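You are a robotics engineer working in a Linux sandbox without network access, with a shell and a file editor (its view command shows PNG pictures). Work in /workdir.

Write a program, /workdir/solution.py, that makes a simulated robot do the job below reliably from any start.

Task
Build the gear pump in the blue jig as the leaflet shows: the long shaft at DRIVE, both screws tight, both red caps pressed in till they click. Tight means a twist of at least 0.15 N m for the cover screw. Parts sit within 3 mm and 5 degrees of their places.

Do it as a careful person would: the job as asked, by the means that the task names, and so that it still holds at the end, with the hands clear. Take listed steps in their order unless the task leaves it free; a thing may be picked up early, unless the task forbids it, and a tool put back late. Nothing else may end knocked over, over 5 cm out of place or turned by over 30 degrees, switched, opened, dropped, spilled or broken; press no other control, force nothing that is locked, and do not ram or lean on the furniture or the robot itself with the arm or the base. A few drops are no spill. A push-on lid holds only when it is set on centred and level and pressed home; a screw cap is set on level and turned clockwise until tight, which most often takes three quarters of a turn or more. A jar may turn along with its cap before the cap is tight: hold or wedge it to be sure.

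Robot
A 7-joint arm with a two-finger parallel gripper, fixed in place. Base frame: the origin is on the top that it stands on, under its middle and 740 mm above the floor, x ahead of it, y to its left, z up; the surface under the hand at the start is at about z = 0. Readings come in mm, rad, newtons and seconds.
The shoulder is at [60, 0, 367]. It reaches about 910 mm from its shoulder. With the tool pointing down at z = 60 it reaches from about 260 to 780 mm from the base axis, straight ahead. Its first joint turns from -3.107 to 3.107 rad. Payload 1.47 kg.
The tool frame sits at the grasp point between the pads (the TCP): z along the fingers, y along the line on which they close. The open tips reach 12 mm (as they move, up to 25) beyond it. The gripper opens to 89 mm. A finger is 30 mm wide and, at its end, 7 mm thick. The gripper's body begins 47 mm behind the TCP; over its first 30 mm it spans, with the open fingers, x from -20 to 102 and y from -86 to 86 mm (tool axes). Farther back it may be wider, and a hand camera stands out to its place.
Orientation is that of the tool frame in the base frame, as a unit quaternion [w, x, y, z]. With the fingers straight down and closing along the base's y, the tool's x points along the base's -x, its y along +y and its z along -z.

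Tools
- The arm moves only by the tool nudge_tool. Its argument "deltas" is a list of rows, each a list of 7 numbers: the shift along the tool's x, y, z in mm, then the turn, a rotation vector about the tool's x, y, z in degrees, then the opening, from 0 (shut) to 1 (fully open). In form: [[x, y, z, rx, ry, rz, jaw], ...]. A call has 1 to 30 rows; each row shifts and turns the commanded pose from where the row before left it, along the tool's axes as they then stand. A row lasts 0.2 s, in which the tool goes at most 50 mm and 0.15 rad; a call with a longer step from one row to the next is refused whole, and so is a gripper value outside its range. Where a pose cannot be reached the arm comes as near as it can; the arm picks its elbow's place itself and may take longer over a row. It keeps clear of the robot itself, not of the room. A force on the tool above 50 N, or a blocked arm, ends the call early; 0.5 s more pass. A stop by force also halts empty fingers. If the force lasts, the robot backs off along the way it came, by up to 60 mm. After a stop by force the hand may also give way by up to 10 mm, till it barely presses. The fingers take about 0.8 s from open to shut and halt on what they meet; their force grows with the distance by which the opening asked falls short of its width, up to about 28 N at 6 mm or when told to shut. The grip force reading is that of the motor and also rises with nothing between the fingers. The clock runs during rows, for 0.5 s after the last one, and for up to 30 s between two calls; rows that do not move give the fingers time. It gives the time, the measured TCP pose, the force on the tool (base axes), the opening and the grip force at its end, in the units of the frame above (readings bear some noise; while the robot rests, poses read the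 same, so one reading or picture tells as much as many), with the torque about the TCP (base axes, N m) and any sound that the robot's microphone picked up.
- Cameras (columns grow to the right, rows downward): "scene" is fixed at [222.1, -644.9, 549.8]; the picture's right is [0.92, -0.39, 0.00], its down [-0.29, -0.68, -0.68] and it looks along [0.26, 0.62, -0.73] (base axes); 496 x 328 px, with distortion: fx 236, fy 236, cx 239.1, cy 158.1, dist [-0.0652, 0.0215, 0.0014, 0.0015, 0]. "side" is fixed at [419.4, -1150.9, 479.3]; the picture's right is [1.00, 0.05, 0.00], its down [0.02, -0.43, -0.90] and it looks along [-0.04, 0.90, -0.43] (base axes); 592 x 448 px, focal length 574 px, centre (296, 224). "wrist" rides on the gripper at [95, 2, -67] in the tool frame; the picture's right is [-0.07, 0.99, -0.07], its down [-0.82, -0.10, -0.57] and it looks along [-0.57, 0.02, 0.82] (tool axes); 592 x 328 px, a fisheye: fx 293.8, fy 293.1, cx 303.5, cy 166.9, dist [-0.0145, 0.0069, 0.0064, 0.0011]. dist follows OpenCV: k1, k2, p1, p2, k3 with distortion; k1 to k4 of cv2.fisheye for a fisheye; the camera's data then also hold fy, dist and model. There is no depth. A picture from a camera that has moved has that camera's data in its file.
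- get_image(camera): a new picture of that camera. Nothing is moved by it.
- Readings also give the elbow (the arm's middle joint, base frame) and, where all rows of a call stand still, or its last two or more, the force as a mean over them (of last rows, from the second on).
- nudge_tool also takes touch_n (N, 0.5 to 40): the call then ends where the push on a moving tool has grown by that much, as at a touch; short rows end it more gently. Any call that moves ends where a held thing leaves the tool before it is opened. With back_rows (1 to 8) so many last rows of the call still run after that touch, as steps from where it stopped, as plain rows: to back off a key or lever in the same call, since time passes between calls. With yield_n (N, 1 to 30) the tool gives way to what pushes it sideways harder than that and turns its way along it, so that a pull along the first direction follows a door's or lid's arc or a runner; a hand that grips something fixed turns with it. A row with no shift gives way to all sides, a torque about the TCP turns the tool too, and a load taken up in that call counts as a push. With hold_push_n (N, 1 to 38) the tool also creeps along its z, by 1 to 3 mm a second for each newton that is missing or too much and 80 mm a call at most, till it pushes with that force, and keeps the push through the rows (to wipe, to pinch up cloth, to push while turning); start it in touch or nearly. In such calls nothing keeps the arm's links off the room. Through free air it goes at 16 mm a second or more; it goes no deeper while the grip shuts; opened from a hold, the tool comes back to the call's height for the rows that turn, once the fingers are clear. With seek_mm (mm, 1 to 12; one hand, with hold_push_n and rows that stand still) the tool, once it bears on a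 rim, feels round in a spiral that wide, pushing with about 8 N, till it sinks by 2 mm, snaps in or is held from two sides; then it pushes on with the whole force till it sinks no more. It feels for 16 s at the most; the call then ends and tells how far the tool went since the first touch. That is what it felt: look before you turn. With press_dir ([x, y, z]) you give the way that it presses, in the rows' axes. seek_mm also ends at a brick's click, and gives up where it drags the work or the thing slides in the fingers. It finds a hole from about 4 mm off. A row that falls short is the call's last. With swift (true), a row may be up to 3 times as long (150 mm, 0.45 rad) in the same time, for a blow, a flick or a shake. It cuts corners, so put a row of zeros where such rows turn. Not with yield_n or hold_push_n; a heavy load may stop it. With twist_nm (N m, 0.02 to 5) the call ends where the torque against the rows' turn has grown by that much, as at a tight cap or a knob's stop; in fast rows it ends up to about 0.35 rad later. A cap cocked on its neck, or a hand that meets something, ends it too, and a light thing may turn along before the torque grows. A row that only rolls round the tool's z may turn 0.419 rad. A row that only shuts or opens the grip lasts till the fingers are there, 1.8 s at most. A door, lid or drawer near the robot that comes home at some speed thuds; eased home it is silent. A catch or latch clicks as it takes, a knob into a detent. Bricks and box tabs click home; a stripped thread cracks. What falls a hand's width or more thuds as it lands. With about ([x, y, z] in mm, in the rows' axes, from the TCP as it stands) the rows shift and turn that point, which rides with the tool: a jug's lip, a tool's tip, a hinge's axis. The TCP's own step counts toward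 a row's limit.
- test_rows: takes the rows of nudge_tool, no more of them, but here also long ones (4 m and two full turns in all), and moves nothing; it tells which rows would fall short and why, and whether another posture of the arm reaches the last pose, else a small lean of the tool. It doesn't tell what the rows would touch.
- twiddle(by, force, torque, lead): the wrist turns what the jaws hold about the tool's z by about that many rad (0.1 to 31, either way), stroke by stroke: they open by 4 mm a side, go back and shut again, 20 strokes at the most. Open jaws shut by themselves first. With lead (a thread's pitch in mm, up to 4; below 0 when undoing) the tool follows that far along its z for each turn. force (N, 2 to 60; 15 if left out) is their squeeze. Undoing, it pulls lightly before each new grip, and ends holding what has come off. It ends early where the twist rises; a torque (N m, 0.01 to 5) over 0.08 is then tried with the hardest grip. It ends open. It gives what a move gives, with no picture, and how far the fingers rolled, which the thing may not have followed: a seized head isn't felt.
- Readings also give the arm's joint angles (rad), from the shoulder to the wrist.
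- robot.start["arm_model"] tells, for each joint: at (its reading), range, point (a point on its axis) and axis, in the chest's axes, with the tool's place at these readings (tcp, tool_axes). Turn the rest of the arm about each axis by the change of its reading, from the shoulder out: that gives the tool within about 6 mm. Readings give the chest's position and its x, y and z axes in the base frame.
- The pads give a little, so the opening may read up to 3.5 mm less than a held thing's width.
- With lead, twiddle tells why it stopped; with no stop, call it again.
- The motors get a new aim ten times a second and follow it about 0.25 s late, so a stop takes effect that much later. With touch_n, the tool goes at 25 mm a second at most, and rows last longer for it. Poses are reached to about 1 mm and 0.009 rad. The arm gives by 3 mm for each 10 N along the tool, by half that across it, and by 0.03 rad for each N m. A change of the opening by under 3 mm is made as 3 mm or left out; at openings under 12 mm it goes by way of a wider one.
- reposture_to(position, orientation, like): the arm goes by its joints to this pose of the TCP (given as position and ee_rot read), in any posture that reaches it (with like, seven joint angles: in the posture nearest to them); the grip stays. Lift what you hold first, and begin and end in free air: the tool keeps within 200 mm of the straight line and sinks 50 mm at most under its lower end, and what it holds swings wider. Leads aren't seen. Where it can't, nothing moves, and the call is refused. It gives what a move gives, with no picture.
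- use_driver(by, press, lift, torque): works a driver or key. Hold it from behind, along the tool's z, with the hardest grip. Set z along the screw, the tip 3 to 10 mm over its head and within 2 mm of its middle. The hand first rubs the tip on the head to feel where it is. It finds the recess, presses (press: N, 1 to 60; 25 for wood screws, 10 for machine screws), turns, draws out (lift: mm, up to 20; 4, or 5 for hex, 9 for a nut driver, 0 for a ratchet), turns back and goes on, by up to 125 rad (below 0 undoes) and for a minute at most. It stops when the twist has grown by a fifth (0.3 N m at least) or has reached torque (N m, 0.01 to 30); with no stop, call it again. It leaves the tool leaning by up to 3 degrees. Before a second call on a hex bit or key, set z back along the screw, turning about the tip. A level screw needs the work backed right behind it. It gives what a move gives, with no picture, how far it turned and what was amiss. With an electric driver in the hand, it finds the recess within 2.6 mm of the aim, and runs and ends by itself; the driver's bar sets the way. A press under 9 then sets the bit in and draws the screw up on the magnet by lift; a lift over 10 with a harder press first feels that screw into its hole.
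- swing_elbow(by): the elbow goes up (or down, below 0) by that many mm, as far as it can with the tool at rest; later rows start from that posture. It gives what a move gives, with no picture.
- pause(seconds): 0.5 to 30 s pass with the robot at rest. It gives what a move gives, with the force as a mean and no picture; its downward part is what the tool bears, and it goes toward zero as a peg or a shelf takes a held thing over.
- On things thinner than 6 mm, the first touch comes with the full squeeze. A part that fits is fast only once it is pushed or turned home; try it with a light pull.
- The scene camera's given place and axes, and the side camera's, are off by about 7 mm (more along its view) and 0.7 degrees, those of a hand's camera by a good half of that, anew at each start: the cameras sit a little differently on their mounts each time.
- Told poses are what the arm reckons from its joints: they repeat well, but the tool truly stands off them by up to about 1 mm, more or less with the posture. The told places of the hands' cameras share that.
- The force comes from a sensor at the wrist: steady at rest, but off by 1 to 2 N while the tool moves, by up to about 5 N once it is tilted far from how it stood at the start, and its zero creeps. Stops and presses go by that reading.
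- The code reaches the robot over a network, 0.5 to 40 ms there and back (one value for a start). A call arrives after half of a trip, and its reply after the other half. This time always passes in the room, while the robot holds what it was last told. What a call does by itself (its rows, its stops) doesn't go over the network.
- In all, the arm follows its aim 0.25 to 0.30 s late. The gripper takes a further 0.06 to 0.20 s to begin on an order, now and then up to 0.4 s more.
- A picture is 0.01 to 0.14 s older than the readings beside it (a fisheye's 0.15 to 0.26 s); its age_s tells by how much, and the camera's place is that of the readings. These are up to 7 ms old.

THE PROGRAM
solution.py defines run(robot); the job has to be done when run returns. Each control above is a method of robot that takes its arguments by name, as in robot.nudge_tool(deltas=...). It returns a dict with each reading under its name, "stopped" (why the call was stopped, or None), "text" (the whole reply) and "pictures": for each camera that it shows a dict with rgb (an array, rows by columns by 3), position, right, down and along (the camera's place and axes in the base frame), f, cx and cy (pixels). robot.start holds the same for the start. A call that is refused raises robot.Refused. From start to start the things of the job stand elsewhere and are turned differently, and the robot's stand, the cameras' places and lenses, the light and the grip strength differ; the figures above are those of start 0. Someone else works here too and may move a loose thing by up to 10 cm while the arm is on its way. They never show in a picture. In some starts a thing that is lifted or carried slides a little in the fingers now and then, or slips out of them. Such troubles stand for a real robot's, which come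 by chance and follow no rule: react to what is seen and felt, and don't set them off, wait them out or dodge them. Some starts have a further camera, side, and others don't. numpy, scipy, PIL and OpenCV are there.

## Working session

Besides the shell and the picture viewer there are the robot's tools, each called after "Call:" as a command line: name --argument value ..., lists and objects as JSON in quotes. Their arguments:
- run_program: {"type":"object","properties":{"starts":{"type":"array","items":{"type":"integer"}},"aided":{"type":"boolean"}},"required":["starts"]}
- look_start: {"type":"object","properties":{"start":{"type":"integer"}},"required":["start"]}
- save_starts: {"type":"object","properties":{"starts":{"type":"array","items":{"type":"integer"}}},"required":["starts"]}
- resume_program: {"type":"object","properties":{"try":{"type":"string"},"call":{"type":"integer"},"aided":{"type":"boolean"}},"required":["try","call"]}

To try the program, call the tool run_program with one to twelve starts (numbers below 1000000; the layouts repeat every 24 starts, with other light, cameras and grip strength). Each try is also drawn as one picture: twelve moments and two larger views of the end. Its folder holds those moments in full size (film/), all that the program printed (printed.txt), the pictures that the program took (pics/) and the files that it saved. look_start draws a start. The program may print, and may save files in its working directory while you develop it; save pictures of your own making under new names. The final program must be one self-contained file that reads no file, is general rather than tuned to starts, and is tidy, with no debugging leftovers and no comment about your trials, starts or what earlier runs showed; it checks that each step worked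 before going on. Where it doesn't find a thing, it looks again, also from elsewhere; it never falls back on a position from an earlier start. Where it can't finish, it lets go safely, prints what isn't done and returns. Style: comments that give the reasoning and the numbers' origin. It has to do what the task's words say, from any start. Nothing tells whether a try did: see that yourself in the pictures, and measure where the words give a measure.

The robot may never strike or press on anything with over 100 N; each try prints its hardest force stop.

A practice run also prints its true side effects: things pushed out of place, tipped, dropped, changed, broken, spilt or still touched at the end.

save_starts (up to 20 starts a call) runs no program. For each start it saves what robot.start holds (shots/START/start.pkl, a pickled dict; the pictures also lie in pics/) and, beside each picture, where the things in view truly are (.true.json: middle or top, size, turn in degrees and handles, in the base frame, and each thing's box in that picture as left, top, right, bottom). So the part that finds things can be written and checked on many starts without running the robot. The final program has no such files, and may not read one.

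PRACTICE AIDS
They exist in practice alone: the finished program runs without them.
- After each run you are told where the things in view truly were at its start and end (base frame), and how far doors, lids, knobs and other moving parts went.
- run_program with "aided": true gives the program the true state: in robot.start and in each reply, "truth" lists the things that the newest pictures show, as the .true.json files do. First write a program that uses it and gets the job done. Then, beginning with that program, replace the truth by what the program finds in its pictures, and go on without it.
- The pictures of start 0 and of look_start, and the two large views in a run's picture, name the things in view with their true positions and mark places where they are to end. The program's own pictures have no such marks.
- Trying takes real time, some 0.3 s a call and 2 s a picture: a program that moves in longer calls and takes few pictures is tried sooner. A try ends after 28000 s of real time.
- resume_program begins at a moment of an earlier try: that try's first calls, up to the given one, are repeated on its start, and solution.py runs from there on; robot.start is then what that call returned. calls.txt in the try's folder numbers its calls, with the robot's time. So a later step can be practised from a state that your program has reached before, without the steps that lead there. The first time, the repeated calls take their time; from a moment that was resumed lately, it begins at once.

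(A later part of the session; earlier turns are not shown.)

```bash
cd /workdir && cat src/02_parts.py; cat ev lg; cat rl.py crop.py
```

```text
# ---------------------------------------------------------------------------------------------
# The kinds of part
# ---------------------------------------------------------------------------------------------
# All sizes of the parts, the jig and the racks were measured in calibrated wrist pictures and with
# the jaws. A part's frame sits in the middle of its underside as it stands in the pump. For an eye
# given in that frame, a kind tells its edges and its swatches: points of a known material.

def from_above(eye):
    return unit(eye)[2] > 0.68


class Slab:
    """End plate, housing or cover: 92 x 54 with rounded corners. Rings are (x, y, z, radius)."""
    rests = (0,)
    reversible = False
    DOWEL_HOLES = ((-33, -16), (33, 16))
    SCREW_HOLES = ((33, -16), (-33, 16))
    OUTLINE = np.vstack([circle(x, y, 0, 9.5, 16)[np.arange(4 * k, 4 * k + 5) % 16]
                         for k, (x, y) in enumerate([(36.5, 17.5), (-36.5, 17.5), (-36.5, -17.5), (36.5, -17.5)])])

    def __init__(self, name, material, top, rings, period):
        self.name, self.material, self.length, self.period = name, material, top, period
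        self.skin = np.vstack([self.OUTLINE, self.OUTLINE + [0, 0, top], block((-36, 36), (-27, 27), (0, 0), 9)])
        rims = [sides(rectangle(-46, 46, -27, 27, top - 0.5), 9, 4)]
        rims += [loop(circle(x, y, top - 0.4, 5.4, 12)) for x, y in self.DOWEL_HOLES]
        rims += [loop(circle(x, y, top - 0.4, 4.6, 12)) for x, y in self.SCREW_HOLES]
        for x, y, z, radius in rings:
            rim = loop(circle(x, y, z - 0.4, radius, int(2.2 * radius)))
            rims.append(rim[rim[:, 0] * x >= 0])        # the housing's two bores run into each other
        self.rims = np.vstack(rims)
        self.bosses = [circle(*ring) for ring in rings if ring[2] > top]
        self.marks = {material: np.vstack([rectangle(-20, 20, -22, 22, top), circle(0, 0, top, 38, 2)])}

    def edges(self, eye, held=False):
        return self.rims

    def swatches(self, eye):
        return self.marks

    def yaws(self, tilt):
        return np.arange(0, self.period, 4.0)

    def resting(self, tilt):
        return np.eye(4)

    def obstacles(self, pose):
        return [place(pose, points) for points in [self.skin] + self.bosses]


class Turned:
    """A part made of round sections, each given as (from z, to z, radius)."""
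    period = 360

    def __init__(self, name, material, sections, rests, reversible=False, bore=0):
        self.name, self.material, self.sections = name, material, np.array(sections, float)
        self.rests, self.reversible, self.bore = rests, reversible, bore
        self.length = self.sections[-1, 1]
        self.skin = np.vstack([circle(0, 0, z, radius, 12) for low, high, radius in sections for z in (low, high)])

    def edges(self, eye, held=False):
        above = from_above(eye) and not held
        rows = np.vstack([rows for section in self.sections for rows in self.section_edges(eye, above, *section)])
        # On a plain part only the outline shows, where the line of sight misses the part both before
        # and behind. Teeth and metal end faces also stand out against the part itself.
        steps = np.arange(1, 45, 1.2)
        if self.material in ("red", "black") or not (above or isinstance(self, Gear)):
            steps = np.r_[steps, -steps]
        rows = rows[~self.contains(rows[:, None, :3] + steps[:, None] * unit(eye - rows[:, :3])[:, None]).any(1)]
        if self.bore and above:
            rows = np.vstack([rows, loop(circle(0, 0, self.length, self.bore, 16))])
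        return rows

    def contains(self, points):
        z, out = points[..., 2], np.hypot(points[..., 0], points[..., 1])
        radius = self.sections[np.searchsorted(self.sections[:-1, 1], z), 2]
        near_step = np.abs(z[..., None] - self.sections[:-1, 1]).min(-1, initial=1) < 0.2
        return (z > 0.2) & (z < self.length - 0.2) & (out < np.where(near_step, self.sections[0, 2], radius) - 0.7)

    def section_edges(self, eye, above, low, high, radius):
        rows = [loop(circle(0, 0, z, radius - 0.5, 16)) for z in (low, high)]       # the rims are chamfered
        aside = np.hypot(*eye[:2])
        if aside > 3 * radius:
            for side in (-1, 1):
                tangent = spin("z", bearing(eye) + side * np.degrees(np.arccos(radius / aside)))
                rows.append(stretch(point(tangent, radius, 0, low + 0.5), point(tangent, radius, 0, high - 0.5),
                                    2 * np.linalg.norm(eye) / aside))
        return rows

    def swatches(self, eye):
        if from_above(eye):
            return {self.material: circle(0, 0, self.length, (self.bore + self.sections[-1, 2]) / 2, 8)}
        return {self.material: np.c_[np.zeros((8, 2)), np.linspace(2.5, self.length - 2.5, 8)]}

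    def yaws(self, tilt):
        """Steps in which the ends move by about 3 mm."""
        if tilt % 180 == 0:
            return np.zeros(1)
        return np.arange(0, 180 if self.reversible and tilt == 90 else 360, 360 / round(self.length))

    def resting(self, tilt):
        """The pose at that tilt with the middle over the origin and the lowest point at z = 0."""
        pose = spin("y", tilt) @ shift(0, 0, -self.length / 2)
        return raised(pose, -place(pose, self.skin)[:, 2].min())

    def obstacles(self, pose):
        return list(place(pose, self.skin).reshape(len(self.sections), -1, 3))


class Gear(Turned):
    """Ten teeth, from radius 9.4 to 15, on a 12 mm shaft."""
    period = 36
    FACE = 29.6
    TOOTH = np.array([[9.4, -1.4, 0], [12, -1.7, 0], [14.8, -0.7, 0], [14.8, 0.7, 0], [12, 1.7, 0], [9.4, 1.4, 0]])

    def __init__(self, name, length, rests, reversible):
        super().__init__(name, "steel", [(0, 12, 6), (12, self.FACE, 15), (self.FACE, length, 6)], rests, reversible)
        self.corners = place(spin("z", np.arange(0, 360, self.period)), self.TOOTH).reshape(-1, 3)
        self.spans = np.roll(self.corners, -1, 0) - self.corners

    def contains(self, points):
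        out = np.hypot(points[..., 0], points[..., 1])
        aside = out * np.abs(np.sin(np.radians(wrap(bearing(points), self.period))))
        return super().contains(points) & ((out < 9.2) | (aside < np.interp(out, [9.4, 12, 14.8], [1.1, 1.4, 0.5])))

    def section_edges(self, eye, above, low, high, radius):
        # From above, the shaft's end is the clearest mark, and what lies under the teeth is in the dark.
        if high != self.FACE:
            weight = 1 if not above else 2 if high > self.FACE else 0
            return super().section_edges(eye, above, low, high, radius) * weight
        rows = [np.c_[self.corners + self.spans / 2 + [0, 0, z], self.spans] for z in ([high] if above else [low, high])]
        lit = np.cross(self.spans, eye - self.corners)[:, 2] < 0
        ridges = [] if above else self.corners[lit != np.roll(lit, 1)]
        return rows + [stretch(corner + [0, 0, low], corner + [0, 0, high], 4) for corner in ridges
                       if np.linalg.norm(corner) > 11]

    def resting(self, tilt):
        """A lying gear rests on two teeth, wherever its shaft ends."""
        pose = super().resting(tilt) @ spin("z", self.period / 2)
        if abs(tilt) < 20:
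            return pose
        return raised(pose, -place(pose @ shift(0, 0, self.sections[1, :2]), self.corners)[..., 2].min())

    def yaws(self, tilt):
        return super().yaws(tilt) if tilt else np.arange(0, self.period, 6.0)


class Key(Turned):
    """The hex key: a shaft, a neck and, along its y, a 72 x 18 x 18 handle with all its edges bevelled."""
    period = 180
    HANDLE = 107        # the height of the handle's middle
    CORNERS = np.vstack([np.stack(combinations(*3 * [(-1, 1)]), -1) * half
                         for half in ((9, 30.7, 3.7), (3.7, 36, 3.7), (3.7, 30.7, 9))]) + [0, 0, HANDLE]

    def __init__(self):
        super().__init__("hex key", "yellow", [(0, 88, 3.1), (88, 98, 7), (98, 116, 9)], rests=(87, 180))
        self.skin = np.vstack([self.skin[:48], self.CORNERS])

    def edges(self, eye, held=False):
        """The handle's outline and the end of the shaft."""
        rays = (self.CORNERS - eye) @ np.linalg.svd([eye - [0, 0, self.HANDLE]])[2].T
        hull = cv2.convexHull((rays[:, 1:] / rays[:, :1]).astype(np.float32), returnPoints=False)
        end, _, *flanks = self.section_edges(eye, False, 0, 44, self.sections[0, 2])
        return np.vstack([sides(self.CORNERS[hull.ravel()], 0.5, 2.5), end] + flanks)

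    def swatches(self, eye):
        return {self.material: block((0, 0), (-30, 30), (self.HANDLE, self.HANDLE), 8)}

    def yaws(self, tilt):
        return super().yaws(tilt) if tilt else np.arange(0, self.period, 5.0)


DRIVE_X = -12.5         # where the drive shaft stands; the idler's is opposite
PORTS = ((0, -17.4), (0, 17.4))
BOSS_TOP = 17.6         # the shaft seal and the disc over the idler stand this high on the cover

END_PLATE = Slab("end plate", "grey", 18, [(x, 0, 18, 9.4) for x in (DRIVE_X, -DRIVE_X)], period=180)
HOUSING = Slab("housing", "green", 18, [(x, 0, 18, 15.7) for x in (DRIVE_X, -DRIVE_X)], period=180)
COVER = Slab("cover", "grey", 16, [(DRIVE_X, 0, BOSS_TOP, 8.9), (DRIVE_X, 0, BOSS_TOP, 6.2), (-DRIVE_X, 0, BOSS_TOP, 8.2)]
             + [(x, y, 16, 5.6) for x, y in PORTS], period=360)
COVER.marks["brass"] = circle(DRIVE_X, 0, BOSS_TOP, 7.6, 8)     # the seal tells the cover's way round

# The rests are the tilts at which a part lies still: on an end, on a flank or on two rims.
BUSH = Turned("bush", "brass", [(0, 14, 9)], rests=(0, 90), reversible=True, bore=6.2)
DOWEL = Turned("dowel", "bright", [(0, 42, 5)], rests=(0, 90), reversible=True)
DRIVE_GEAR = Gear("drive gear", 67.6, rests=(0, 90, 103, 115), reversible=False)
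IDLER_GEAR = Gear("idler gear", 41.6, rests=(0, 54, 90), reversible=True)
SCREW = Turned("screw", "black", [(0, 40, 3.9), (40, 48, 6.5)], rests=(85.5,))
CAP = Turned("cap", "red", [(0, 8, 5.1), (8, 20, 8)], rests=(0, 90, 180))
KEY = Key()


#!/bin/bash
# events of a run: ev RUN [from to]
awk -v a=${2:-0} -v b=${3:-99999} '$1>=a&&$1<=b&&$3~/^[A-Z]/' runs/$1/log.txt | sed -E 's/  +/ /g; s/\[ /[/g; s/ \]/]/g; s/ top in tool//' | cut -c1-${W:-150}
#!/bin/bash
awk -v a=$2 -v b=$3 '$1>=a&&$1<=b' runs/$1/log.txt | grep -v "picture \[" | sed -E 's/  +/ /g; s/\[ /[/g; s/ \]/]/g; s/\/move//; s/\/visit//;s/insert\/lower/L/' | cut -c1-${W:-150}
from ds import *
import sys,time
KINDS={k.name:k for k in NAMES.values()}
def pics(run):
    f=open(glob.glob('/workdir/runs/%s/pics.pkl'%run)[0],'rb'); out={}
    while True:
        try: d=pickle.load(f)
        except Exception: break
        out[d['n']]=d
    return out
def bench(d):
    b=d['bench']; B=Bench(b['jig'],b['leaflet']); B.pump=b['pump']
    for p,(n,s,seat) in zip(B.parts,b['parts']):
        p.seat=seat
        if s:
            p.seen=Sighting.__new__(Sighting); p.seen.kind=p.kind; p.seen.pose,p.seen.spot,p.seen.tilt,p.seen.floor=s; p.where=p.seen.middle
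    return B
def view(d,B=None):
    P=dict(d['P'],rgb=cv2.imdecode(d['P']['png'],1)); v=View(P,d['mount'],(d['T'],d['w']))
    return (B or bench(d)).prepare(v) if d['bench'] else v
def job_at(run,d):
    class R: pass
    r=R(); r.start=pickle.load(open(glob.glob('/workdir/runs/%s/start.pkl'%run)[0],'rb')); job=Job(r)
    job.eye.bench=bench(d); job.eye.mount=d['mount']; job.arm.pose=d['T']; job.arm.posture=d['q']; job.arm.width=d['w']; return job
def overlay(d,k=1):
    v=view(d); im=cv2.resize(gam(v.picture['rgb']),None,fx=k,fy=k,interpolation=cv2.INTER_CUBIC)
    if d['bench']:
        B=bench(d); L=[(p.kind,p.seen.pose if p.seen else B.pump@p.seat) for p in B.parts if p.seen or (p.seat is not None and (p is B.top_slab() or p.seat[2,3]+p.kind.length>=B.top_slab().seat[2,3]+17))]
        if d['held']: L.append((KINDS[d['held'][0]],d['T']@inverse(d['held'][1][1])))
        for kind,pose in L:
            e=kind.edges(point(inverse(pose),*v.eye)); px=v.project(place(pose,e[:,:3]))
            for p,s in zip((px+.5)*k-.5,v.shows(px)): cv2.circle(im,tuple(np.round(p*16).astype(int).tolist()),7,(0,255,255) if s else (255,0,255),-1,cv2.LINE_AA,4)
    cv2.putText(im,str(d['n']),(2,14),0,.5,(255,255,0),1); return im
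if __name__=='__main__':
    D=pics(sys.argv[1]); ns=[int(n) for n in sys.argv[2:]]
    sheet([overlay(D[n],2 if len(ns)==1 else 1) for n in ns],min(2,len(ns)))
from rl import *
D=pics(sys.argv[1]); ims=[overlay(D[int(n)],3)[330:984,600:1200] for n in sys.argv[2:]]
sheet(ims,2)
```

```bash
cd /workdir && ./ev 044_start58 480 700 | head -70; echo; W=170 ./lg 044_start58 522 545
```

```text
 487 677.6 PUMP False [-0.2 -0.5 0.2 0.4] slid [-0.2 -0.4] q 0.10
 493 686.0 LOWERED screw calls 6 off [0.2 0.3 -0.1 -0. 0.1 0.1]
 500 698.6 TAMP screw 5.0
 504 702.2 PUMP True [-1.1 -1.3 -0.8 0.3] slid [-1.1 -1.3] q 0.72
 512 710.1 RECOGNISE 2 views 1s screw [386.2 -10. -4.2] T86 ev7.3
 512 710.1 MOVE screw 0s seat=None pick h-131 l-49 place h154 l-49 w48.0 open58.0 short-0.0 [-9.6 -23.9 18.8] [-10.7 108.6 -6.1]
 530 732.2 GRIP screw tip moved [-11.4 0.1 9.8]
 532 736.0 PRINT screw: the bench top was not felt under the part
 538 743.4 PRINT screw: the bench top was not felt under the part
 553 761.2 PRINT screw: the bench top was not felt under the part
 559 768.3 PRINT screw: the bench top was not felt under the part
 565 775.7 PRINT screw: the bench top was not felt under the part
 571 783.0 PRINT screw: the bench top was not felt under the part
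 586 800.5 PRINT screw: the bench top was not felt under the part
 592 807.9 PRINT screw: the bench top was not felt under the part
 607 825.5 PRINT screw: the bench top was not felt under the part
 613 832.6 PRINT screw: the bench top was not felt under the part
 613 832.6 PRINT Stopped: screw: no success in 10 attempts. Not done: screw, screw, cap, cap.
 628 850.5 PRINT putting the part down: the bench top was not felt under the part
 634 857.8 PRINT putting the part down: the bench top was not felt under the part

 522 725.3 fit/advance/lay_down/hover/travel/glide [381.2 -15.9 197.6] F [0.4 -1.8 -1.2] T 0.26 -0.04 0.25 w 48.3 
 523 725.3 fit/advance/lay_down/hover/travel/cross reposture_to REFUSED it found no way there; nothing moved
 524 727.1 fit/advance/lay_down/hover/travel/cross/cross [247.5 174.7 146.2] F [0.4 -2. -0.5] T 0.28 0.04 0.18 w 48.3 
 525 727.1 fit/advance/lay_down/hover/travel/cross/cross reposture_to REFUSED it found no way there; nothing moved
 526 728.4 fit/advance/lay_down/hover/travel/cross/cross/cross [117.3 179.2 149.2] F [0.3 -1.7 0.3] T 0.27 0.04 0.10 w 48.3 
 527 729.6 fit/advance/lay_down/hover/travel/cross/cross/cross [-7.4 132.1 198.2] F [0.3 -2.2 0.6] T 0.36 0.07 0.03 w 48.3 
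 528 731.4 fit/advance/lay_down/hover/travel [-7. 132.1 31.2] F [0.7 -1.8 -0.2] T 0.21 0.08 -0.01 w 48.3 
 530 732.2 fit/advance/lay_down/picture PIC
 530 732.2 GRIP screw tip moved [-11.4 0.1 9.8]
 531 733.2 fit/advance/lay_down [-7.5 132.9 42.3] F [0.4 -2.1 0.1] T 0.29 0.05 0.03 w 48.3 
 532 736.0 fit/advance/lay_down/feel [-6.2 132.4 24.6] F [0.4 -1.8 -0.1] T 0.23 0.05 0.02 w 48.3 
 532 736.0 PRINT screw: the bench top was not felt under the part
 533 737.4 fit/clear_hand/lay_down/hover/travel/glide [-6.7 132.6 44.2] F [0.5 -2.4 -0.4] T 0.27 0.05 0.03 w 48.3 
 534 738.7 fit/clear_hand/lay_down/hover/travel [-6.7 132.6 47.1] F [0.2 -2.3 0.] T 0.29 0.02 0.06 w 48.3 
 536 739.5 fit/clear_hand/lay_down/picture PIC
 537 740.6 fit/clear_hand/lay_down [-7.2 131.3 42.8] F [0.4 -2.1 -0.1] T 0.26 0.05 0.02 w 48.3 
 538 743.4 fit/clear_hand/lay_down/feel [-6.6 133.2 23.9] F [0.3 -2. 0.2] T 0.29 0.05 0.04 w 48.3 
 538 743.4 PRINT screw: the bench top was not felt under the part
 539 745.8 fit/clear_hand/lay_down/hover/travel/glide [-6.8 132.4 268.8] F [0.2 -2. -0.1] T 0.26 0.03 0.05 w 48.3 
 540 745.8 fit/clear_hand/lay_down/hover/travel/cross reposture_to REFUSED it found no way there; nothing moved
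 541 745.8 fit/clear_hand/lay_down/hover/travel/cross/cross reposture_to REFUSED it found no way there; nothing moved
 542 745.8 fit/clear_hand/lay_down/hover/travel/cross/cross/cross reposture_to REFUSED it found no way there; nothing moved
 543 747.1 fit/clear_hand/lay_down/hover/travel/cross/cross/cross/cross [70. 200.8 259.6] F [0.3 -1.8 -0.5] T 0.21 0.02 0.13 w 48.3 
 544 748.4 fit/clear_hand/lay_down/hover/travel/cross/cross/cross/cross [115.3 257. 256.7] F [0.1 -1.6 -0.5] T 0.22 -0.01 0.17 w 48.3 
 545 748.4 fit/clear_hand/lay_down/hover/travel/cross/cross/cross reposture_to REFUSED it found no way there; nothing moved
```

```bash
cd /workdir && ./ev 044_start56 40 230 | head -70; cat dev/log.py
```

```text
 88 118.2 RECOGNISE 14 views 26s end plate [-136.5 -39.5 -1.] T0 ev14.3; housing [32.2 -120.6 -1.] T0 ev14.9; cover [-130.4 77.3 -2.] T0 ev14.1; drive
 96 160.6 RECOGNISE 2 views 0s end plate [-136.2 -39.5 -1.] T0 ev13.9
 96 160.6 MOVE end plate 0s seat=(0, 0, 0) pick h-176 l7 place h-180 l7 w54.0 open64.0 short-0.0 [-1.5 0. 10.1] [0. 0. 0.]
 105 173.9 PRINT end plate: the part slipped out of the fingers
 114 187.5 RECOGNISE 2 views 0s end plate [-136.9 -39. -1.] T0 ev13.6
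 114 187.5 MOVE end plate 0s seat=(0, 0, 0) pick h-177 l7 place h-180 l7 w54.0 open64.0 short-0.0 [-1.5 0. 10.1] [0. 0. 0.]
 125 204.5 PRINT end plate: the part slipped out of the fingers
 133 212.0 RECOGNISE 2 views 0s end plate [-86.5 -21.9 -1.] T0 ev1.7
 141 227.0 RECOGNISE 2 views 0s end plate [-81.1 -18.6 -1.] T0 ev5.4
 141 227.0 MOVE end plate 0s seat=(0, 0, 0) pick h175 l0 place h-180 l0 w54.0 open64.0 short-0.0 [-0. 0. 16.1] [0. 0. 0.]
 148 235.7 PRINT end plate: it does not seem to be where it was
 156 248.0 RECOGNISE 2 views 0s end plate [-81.7 1.9 -1.] T0 ev4.3
 156 248.0 MOVE end plate 0s seat=(0, 0, 0) pick h-177 l0 place h-180 l0 w54.0 open61.0 short-0.0 [-0. 0. 16.1] [0. 0. 0.]
 164 259.0 PRINT end plate: the fingers met something on their way down
 172 273.6 RECOGNISE 2 views 0s end plate [-83.8 -12.3 -1.] T0 ev7.1
 172 273.6 MOVE end plate 1s seat=(0, 0, 0) pick h-179 l28 place h-180 l28 w54.0 open64.0 short-0.0 [10. 0. 9.] [0. 0. 0.]
 178 281.8 PRINT end plate: it does not seem to be where it was
 186 295.4 RECOGNISE 2 views 0s end plate [-91.2 -9.1 -1.] T0 ev4.6
 186 295.4 MOVE end plate 1s seat=(0, 0, 0) pick h-174 l28 place h-180 l28 w54.0 open64.0 short-0.0 [10. 0. 9.] [0. 0. 0.]
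 193 306.1 PRINT end plate: the fingers met something on their way down
 202 318.1 RECOGNISE 2 views 0s end plate [-89.8 -28.7 -1.] T0 ev3.5
 202 318.1 MOVE end plate 0s seat=(0, 0, 0) pick h180 l0 place h-180 l0 w54.0 open64.0 short-0.0 [8. 0. 8.1] [0. 0. 0.]
 209 326.5 PRINT end plate: it does not seem to be where it was
 217 337.2 RECOGNISE 2 views 0s end plate [-97.7 1. -1.] T0 ev3.9
 225 349.6 RECOGNISE 2 views 1s end plate [-97.7 -0.7 -1.] T0 ev4.9
 225 349.6 MOVE end plate 0s seat=(0, 0, 0) pick h-180 l0 place h-180 l0 w54.0 open57.2 short-0.0 [8. 0. 8.1] [0. 0. 0.]
import pickle, time, sys, traceback, builtins
np.set_printoptions(precision=1, suppress=True, linewidth=200)
_L=open('log.txt','w'); _D=[]; _S=dict(n=0,t=0,job=None,truth=None)
def log(*a): builtins.print('%4d %6.1f'%(_S['n'],_S['t']),*a,file=_L,flush=True)
def print(*a): builtins.print('[%d]'%_S['n'],*a); log('PRINT',*a)
def who():
    f=sys._getframe(2); out=[]
    while f:
        n=f.f_code.co_name
        if n not in('run','call','<lambda>','persist','build','wrapped','_run','<module>','do','<listcomp>','<genexpr>') and 'solution' in f.f_code.co_filename: out.append(n)
        f=f.f_back
    return '/'.join(out[::-1])
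class Spy:
    def __init__(s,r): s.r=r; s.start=r.start; s.Refused=r.Refused
    def __getattr__(s,name):
        def call(**kw):
            _S['n']+=1; w=who()
            if _S['t']>_S.get('cap',3400): raise RuntimeError('time cap')
            try: o=getattr(s.r,name)(**kw)
            except s.r.Refused as e: log('  ',w,name,'REFUSED',str(e)[:150]); raise
            _S['t']=o.get('time') or _S['t']; job=_S['job']; B=job and job.bench
            if name=='get_image':
                P=dict(o['pictures']['wrist']); P['png']=cv2.imencode('.png',P.pop('rgb'))[1]
                pickle.dump(dict(n=_S['n'],tag=w,P=P,T=job.arm.pose,w=job.arm.width,truth=o.get('truth'),mount=job.eye.mount,q=job.arm.posture,
                    bench=B and dict(jig=B.jig,pump=B.pump,leaflet=B.leaflet,parts=[(p.kind.name,p.seen and (p.seen.pose,p.seen.spot,p.seen.tilt,p.seen.floor),p.seat) for p in B.parts]),
                    held=job.hand.part and (job.hand.part.kind.name,tuple(job.hand.move)[:-1]+(job.hand.move.step and (STEPS+[KEY_BACK]).index(job.hand.move.step),))),open('pics.pkl','ab')); log('  ',w,'PIC')
            else:
                p=np.array(o['position']); p=point(inverse(B.jig),*p) if B else p
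                log('  ',w,p,'F',np.array(o['contact_force']),'T %.2f %.2f %.2f w %.1f'%(*o['wrist_torque'],o['width']),o.get('stopped') or '',*[l for l in o['text'].splitlines() if 'heard' in l])
            return o
        return call
def hook(cls,name,fn):
    old=getattr(cls,name)
    def wrapped(self,*a,**k):
        t=time.process_time(); pre=fn(self,*a,**k); next(pre); r=old(self,*a,**k)
        try: pre.send((r,time.process_time()-t))
        except StopIteration: pass
        return r
    setattr(cls,name,wrapped)
def JP(p): return point(inverse(_S['job'].bench.jig),*p)
def h(self,robot): _S['job']=self; self.eye=type('E',(),dict(bench=None)); yield
hook(Job,'__init__',h)
def h(self,views,parts,*a):
    r,t=yield
    log('RECOGNISE %d views %.0fs'%(len(views),t),'; '.join('%s %s'%(p.kind.name,'%s T%.0f ev%.1f'%(JP(p.seen.middle),p.seen.tilt,p.seen.evidence) if p.seen else 'LOST') for p in parts))
hook(Bench,'recognise',h)
def h(self,part,step):
    m,t=yield
    if not m: log('MOVE none %.0fs'%t); return
    a,b=m.pose@m.grip,m.goal@m.grip; jy=heading_of(self.bench.jig)
    log('MOVE %s %.0fs seat=%s pick h%.0f l%.0f place h%.0f l%.0f w%.1f open%.1f short%.1f'%(part.kind.name,t,m.step and m.step.seat,wrap(heading_of(a)-jy),lean_of(a),wrap(heading_of(b)-jy),lean_of(b),m.width,m.opening,m.short),'top in tool',point(inverse(m.grip),z=part.kind.length),JP(point(m.goal)))
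hook(Job,'choose_move',h)
def h(self,view):
    g=self.move.grip; yield; n=self.move.grip; k=self.part.kind
    log('GRIP',k.name,'tip moved',point(inverse(n))-point(inverse(g))) if n is not g else 0
hook(Hand,'check_grip',h)
def h(self,views):
    sl=self.top_slab(); s=Sighting(views,sl.kind,self.pump@sl.seat,reaches=(6,3,1.5)); r,t=yield
    log('PUMP',r,untwist(inverse(self.jig)@s.fitted@inverse(sl.seat))[[0,1,2,5]],'slid',untwist(inverse(self.jig)@s.pose@inverse(sl.seat))[:2],'q %.2f'%s.quality)
hook(Bench,'find_pump',h)
def h(self,step): r,t=yield; log('TAMP',step.kind.name,'%.1f'%r)
hook(Job,'tamp',h)
def h(self,goal,depth,step): n=_S['n']; yield; log('LOWERED',step.kind.name,'calls',_S['n']-n,'off',untwist(inverse(goal@self.move.grip)@self.arm.pose))
hook(Hand,'lower',h)
def h(self,angle,**k): r,t=yield; log('TURN',angle,'yaw %.0f depth %.1f twist %.2f'%(self.yaw-self.first,self.depth,self.twist),'F',self.arm.force,'tip',(self.tip+self.guess)[:2],'head',JP(self.mouth),r[:30])
hook(Driver,'turn',h)
def h(self): yield; log('FELT',self.tip)
hook(Driver,'feel_tip',h)
def h(self,d): yield; log('STOWED depth %.1f'%self.depth,self.arm.force)
hook(Driver,'stow',h)
def h(self,jig): r,t=yield; log('LIFT %.1f'%(r-jig[2,3]))
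hook(Eye,'feel_jig',h)
_run=run
def run(robot):
    pickle.dump({k:v for k,v in robot.start.items()},open('start.pkl','wb'))
    try: _run(Spy(robot))
    except Exception: print(''.join(l for l in traceback.format_exc().splitlines(True) if '^^' not in l and '~~' not in l)[-700:])
```

```bash
cd /workdir && python3 rl.py 044_start58 530; tail -3 runs/044_start58/printed.txt; cat src/03_robot.py | sed -n 150,377p
```

```text
[613] Stopped: screw: no success in 10 attempts. Not done: screw, screw, cap, cap.
[628] putting the part down: the bench top was not felt under the part
[634] putting the part down: the bench top was not felt under the part
    def headroom(self, points, margin):
        return self.above(points, margin).min(-1)

    def space(self, points, height):
        """The level distance from each point to the nearest thing that rises above that height."""
        if height not in self.spaces:
            free = (self.heights <= height).astype(np.uint8)[self.layer(0)]
            self.spaces[height] = cv2.distanceTransform(free, cv2.DIST_L2, 5)
        return View.sample(self.spaces[height], points[..., :2] - self.CORNER)

    def hides(self, points, eye):
        """Which points cannot be seen from the eye."""
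        rays = points[..., None, :] + np.arange(3, 130, 4)[:, None] * unit(eye - points)[..., None, :]
        return self.above(rays, 0, OVERHANG).min(-1) < 0


# ---------------------------------------------------------------------------------------------
# Moving the arm
# ---------------------------------------------------------------------------------------------

class Arm:
    """The robot's controls, in terms of poses."""
    MARGIN = 12         # kept all round on the way from place to place
    LIFT = 70           # from where it works, the hand must be able to rise by so much

    def __init__(self, robot):
        self.robot = robot
        self.sounds = ""
        self.take(robot.start)
        self.chain = Chain(robot.start, self.pose)
        self.opening = self.width       # the opening last asked for
        self.load = np.zeros((0, 3))    # points of the held part, in the tool frame
        self.favour = 0                 # the hand's preferred turn; it changes so that no attempt repeats a failed one
        self.snags = []                 # poses at which a grip came to nothing

    def take(self, reply):
        w, x, y, z = reply["ee_rot"]
        self.pose = rigid(reply["position"], Rotation.from_quat([x, y, z, w]).as_matrix())
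        self.posture = np.array(reply["joint angles"])
        self.force = np.array(reply["contact_force"])
        self.torque = np.array(reply["wrist_torque"])
        self.width = reply["width"]
        self.stopped = reply.get("stopped") or ""
        self.sounds += " ".join(line for line in reply.get("text", "").splitlines() if line.startswith("heard"))

    @property
    def height(self):
        return self.pose[2, 3]

    def heard_click(self):
        return "snap" in self.sounds or "click" in self.sounds

    def row(self, motion=(0, 0, 0, 0, 0, 0), opening=None):
        opening = self.opening if opening is None else opening
        jaw = min(1.0, (opening + 0.5) / 89.3) if opening > 0 else 0.0   # from the width readings
        return [float(value) for value in motion] + [float(jaw)]

    def run(self, rows, **options):
        """Runs the rows, 30 to a call. Returns why they were stopped, or ""."""
        for first in range(0, len(rows), 30):
            self.take(self.robot.nudge_tool(deltas=rows[first:first + 30], **options))
            self.check_load()
            if self.stopped:
                break
        return self.stopped

    def check_load(self):
        if len(self.load) and ("left the tool" in self.stopped or self.width < 3):
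            self.load = self.load[:0]
            raise Setback("the part slipped out of the fingers")

    def rows_through(self, poses):
        return [self.row(untwist(inverse(a) @ b)) for a, b in zip(poses, poses[1:])]

    def line(self, start, goal, step):
        """Rows for a straight move; 8 degrees a row is just under the 0.15 rad allowed."""
        motion = untwist(inverse(start) @ goal)
        count = int(max(1, np.ceil(np.linalg.norm(motion[:3]) / step), np.ceil(np.linalg.norm(motion[3:]) / 8)))
        return self.rows_through(between(start, goal, count))

    def move(self, *goals, step=40, **options):
        """Straight lines through the goals. A still row at each lets the lagging arm catch up."""
        rows = []
        for start, goal in zip((self.pose,) + goals, goals):
            rows += self.line(start, goal, step) + [self.row()]
        return self.run(rows, **options)

    def glide(self, *goals):
        """Through the goals without a halt."""
        self.run([row for start, goal in zip((self.pose,) + goals, goals) for row in self.line(start, goal, 40)]
                 + [self.row()])

    def settle(self, goal):
        """Takes out what a move fell short by. Steps under 0.4 mm are lost in the joints."""
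        for _ in range(2):
            error = untwist(inverse(self.pose) @ goal)
            if np.linalg.norm(point(goal)[:2] - point(self.pose)[:2]) > 0.4 or np.abs(error[3:]).max() > 0.5:
                self.move(goal)

    def feel(self, goal, step=2.5, force=3):
        """Creeps toward the goal and tells whether something was touched on the way.

        3 N is above the 1 to 2 N by which the reading is off in motion.
        """
        return bool(self.move(goal, step=step, touch_n=force))

    def give(self, force):
        """How the tool shifts and turns (base axes) under a force.

        The stated 3 mm for 10 N along the tool and half that across, plus the joints' own give;
        their stiffness (N m per rad) is fitted to pose readings under load.
        """
        pose, points, axes = (values[0] for values in self.chain.forward(self.posture))
        levers = np.cross(axes, point(pose) - points)
        angles = levers @ force / 1000 / [1700, 1450, 700, 580, 1300, 1900, 800]
        along = self.pose[:3, 2]
        return np.array([angles @ levers + 0.15 * (force + along * (along @ force)), np.degrees(angles @ axes)])

    def press(self, force, floor, until=lambda: False):
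        """Pushes straight down, harder step by step, till the tool is at the floor or sinks no more.

        Left to itself the arm would give sideways and cock the part, so that is made up for.
        Returns the tool's lowest height.
        """
        start, sunk = self.pose, 1
        for _ in range(16):
            if self.height < floor or until() or (self.force[2] > force - 2.5 and sunk < 0.3):
                break
            drift = [(point(start) - point(self.pose)) * [1, 1, 0], untwist(start @ inverse(self.pose))[3:]]
            before = self.height
            self.ease(0.7 * np.array(drift) - self.give([0, 0, min(self.force[2] + 8, force)] - self.force))
            sunk = before - self.height
            if self.stopped:
                break
        lowest = self.height
        if self.force[2] > 5:
            self.ease(self.give(self.force))
        return lowest

    def ease(self, motion):
        half = self.row((motion @ self.pose[:3, :3]).ravel() / 2)
        self.run([half, half, self.row()])

    def jaws(self, opening):
        self.opening = opening
        if opening > 0:
            self.load = self.load[:0]
        self.run([self.row()])

    def outline(self, poses, opening):
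        return place(poses, np.vstack([finger_points(opening), body_points(opening), self.load]))

    def headroom(self, room, poses, opening):
        """The least height of the hand and its load over what lies within the margin."""
        return room.headroom(self.outline(poses, opening), self.MARGIN)

    def within_reach(self, poses):
        return np.linalg.norm(point(poses, z=-WRIST_LENGTH) - self.chain.shoulder, axis=-1) < WRIST_REACH

    def posture_for(self, room, goal, lift=0):
        """A posture that reaches the goal clear of the room, or None.

        For a plan, the hand must also be able to rise by the lift, with 0.2 rad to spare in each joint.
        The last joint is let off: a level hand with its camera on top always brings it near its end.
        """
        if not self.within_reach(goal):
            return None
        for posture in self.chain.solve(goal)[:3]:
            if room.headroom(self.chain.forearm_points(posture), 0)[0] > (10 if lift else 5):
                both, there = self.chain.follow(raised(goal, np.array([0, lift])), [posture, posture], 12)
                spare = np.minimum(both - self.chain.low, self.chain.high - both)
                if not lift or (there.all() and (spare > 6 * [0.2] + [0.1 if goal[2, 2] > -0.75 else 0.2]).all()):
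                    return posture
        return None

    def route(self, room, goal, posture, opening):
        """The lowest way that clears the room: up, across by the joints, and down.

        Returns the poses of the way up, and the poses and postures of the way across.
        """
        ends = np.stack([self.pose, goal])
        start, end = ends = raised(ends, np.maximum(0, self.MARGIN - self.headroom(room, ends, opening)))
        for level in np.arange(ends[:, 2, 3].min(), 560, 15):
            tops = raised(ends, np.maximum(0, level - ends[:, 2, 3]))
            both, there = self.chain.follow(tops, [self.posture, posture], 12)
            postures = np.linspace(*both, 41)
            across = self.chain.forward(postures)[0]
            # Where a joint runs out on the way up, the hand comes as near as it can.
            across[[0, -1]] = np.where(there[:, None, None], tops, across[[0, -1]])
            way = np.concatenate([between(start, across[0], 5), across, between(across[-1], end, 5)])
            forearm = self.chain.forearm_points(postures[1:])
            clear = (room.above(forearm, 0) > 3) | (forearm[..., 2] > 300)      # up there is only the robot itself
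            if (clear.all() and self.headroom(room, way, opening).min() > self.MARGIN - 2
                    and self.outline(across, opening)[..., 2].min() > room.unseen + self.MARGIN - 2):
                return (start, across[0]), across, postures
        raise NoWay("no clear way was found for the arm")

    def travel(self, room, goal, opening, like=None):
        """Goes to a goal in free air, in a posture like the given one. On the way the jaws take the opening."""
        posture = self.posture_for(room, goal) if like is None else self.chain.follow(goal, like)[0][0]
        if posture is None:
            raise NoWay("the arm cannot reach the pose")
        up, across, postures = self.route(room, goal, posture, max(self.width, opening))
        if up[-1][2, 3] > self.height + 1:
            self.glide(*up)
        # Over a short way the straight line is as good as the joints' own.
        short = np.abs(postures[-1] - self.posture).max() < 0.6
        if short or not self.cross(across, postures):
            self.opening = opening
            self.move(*[across[-1]] * bool(short), goal)
        if np.abs(untwist(inverse(self.pose) @ goal)).max() > 4:
            raise Setback(f"the arm did not get to its pose ({self.stopped})")

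    def cross(self, poses, postures):
        """Goes by the joints; a way that bulges too much for one call is halved. Returns why it was stopped, or ""."""
        x, y, z, w = Rotation.from_matrix(poses[-1, :3, :3]).as_quat().tolist()
        try:
            self.take(self.robot.reposture_to(position=point(poses[-1]).tolist(), orientation=[w, x, y, z],
                                              like=postures[-1].tolist()))
        except self.robot.Refused:
            half = len(poses) // 2
            if half < 5:
                return self.move(poses[-1])
            return self.cross(poses[:half + 1], postures[:half + 1]) or self.cross(poses[half:], postures[half:])
        self.check_load()
        return self.stopped
```

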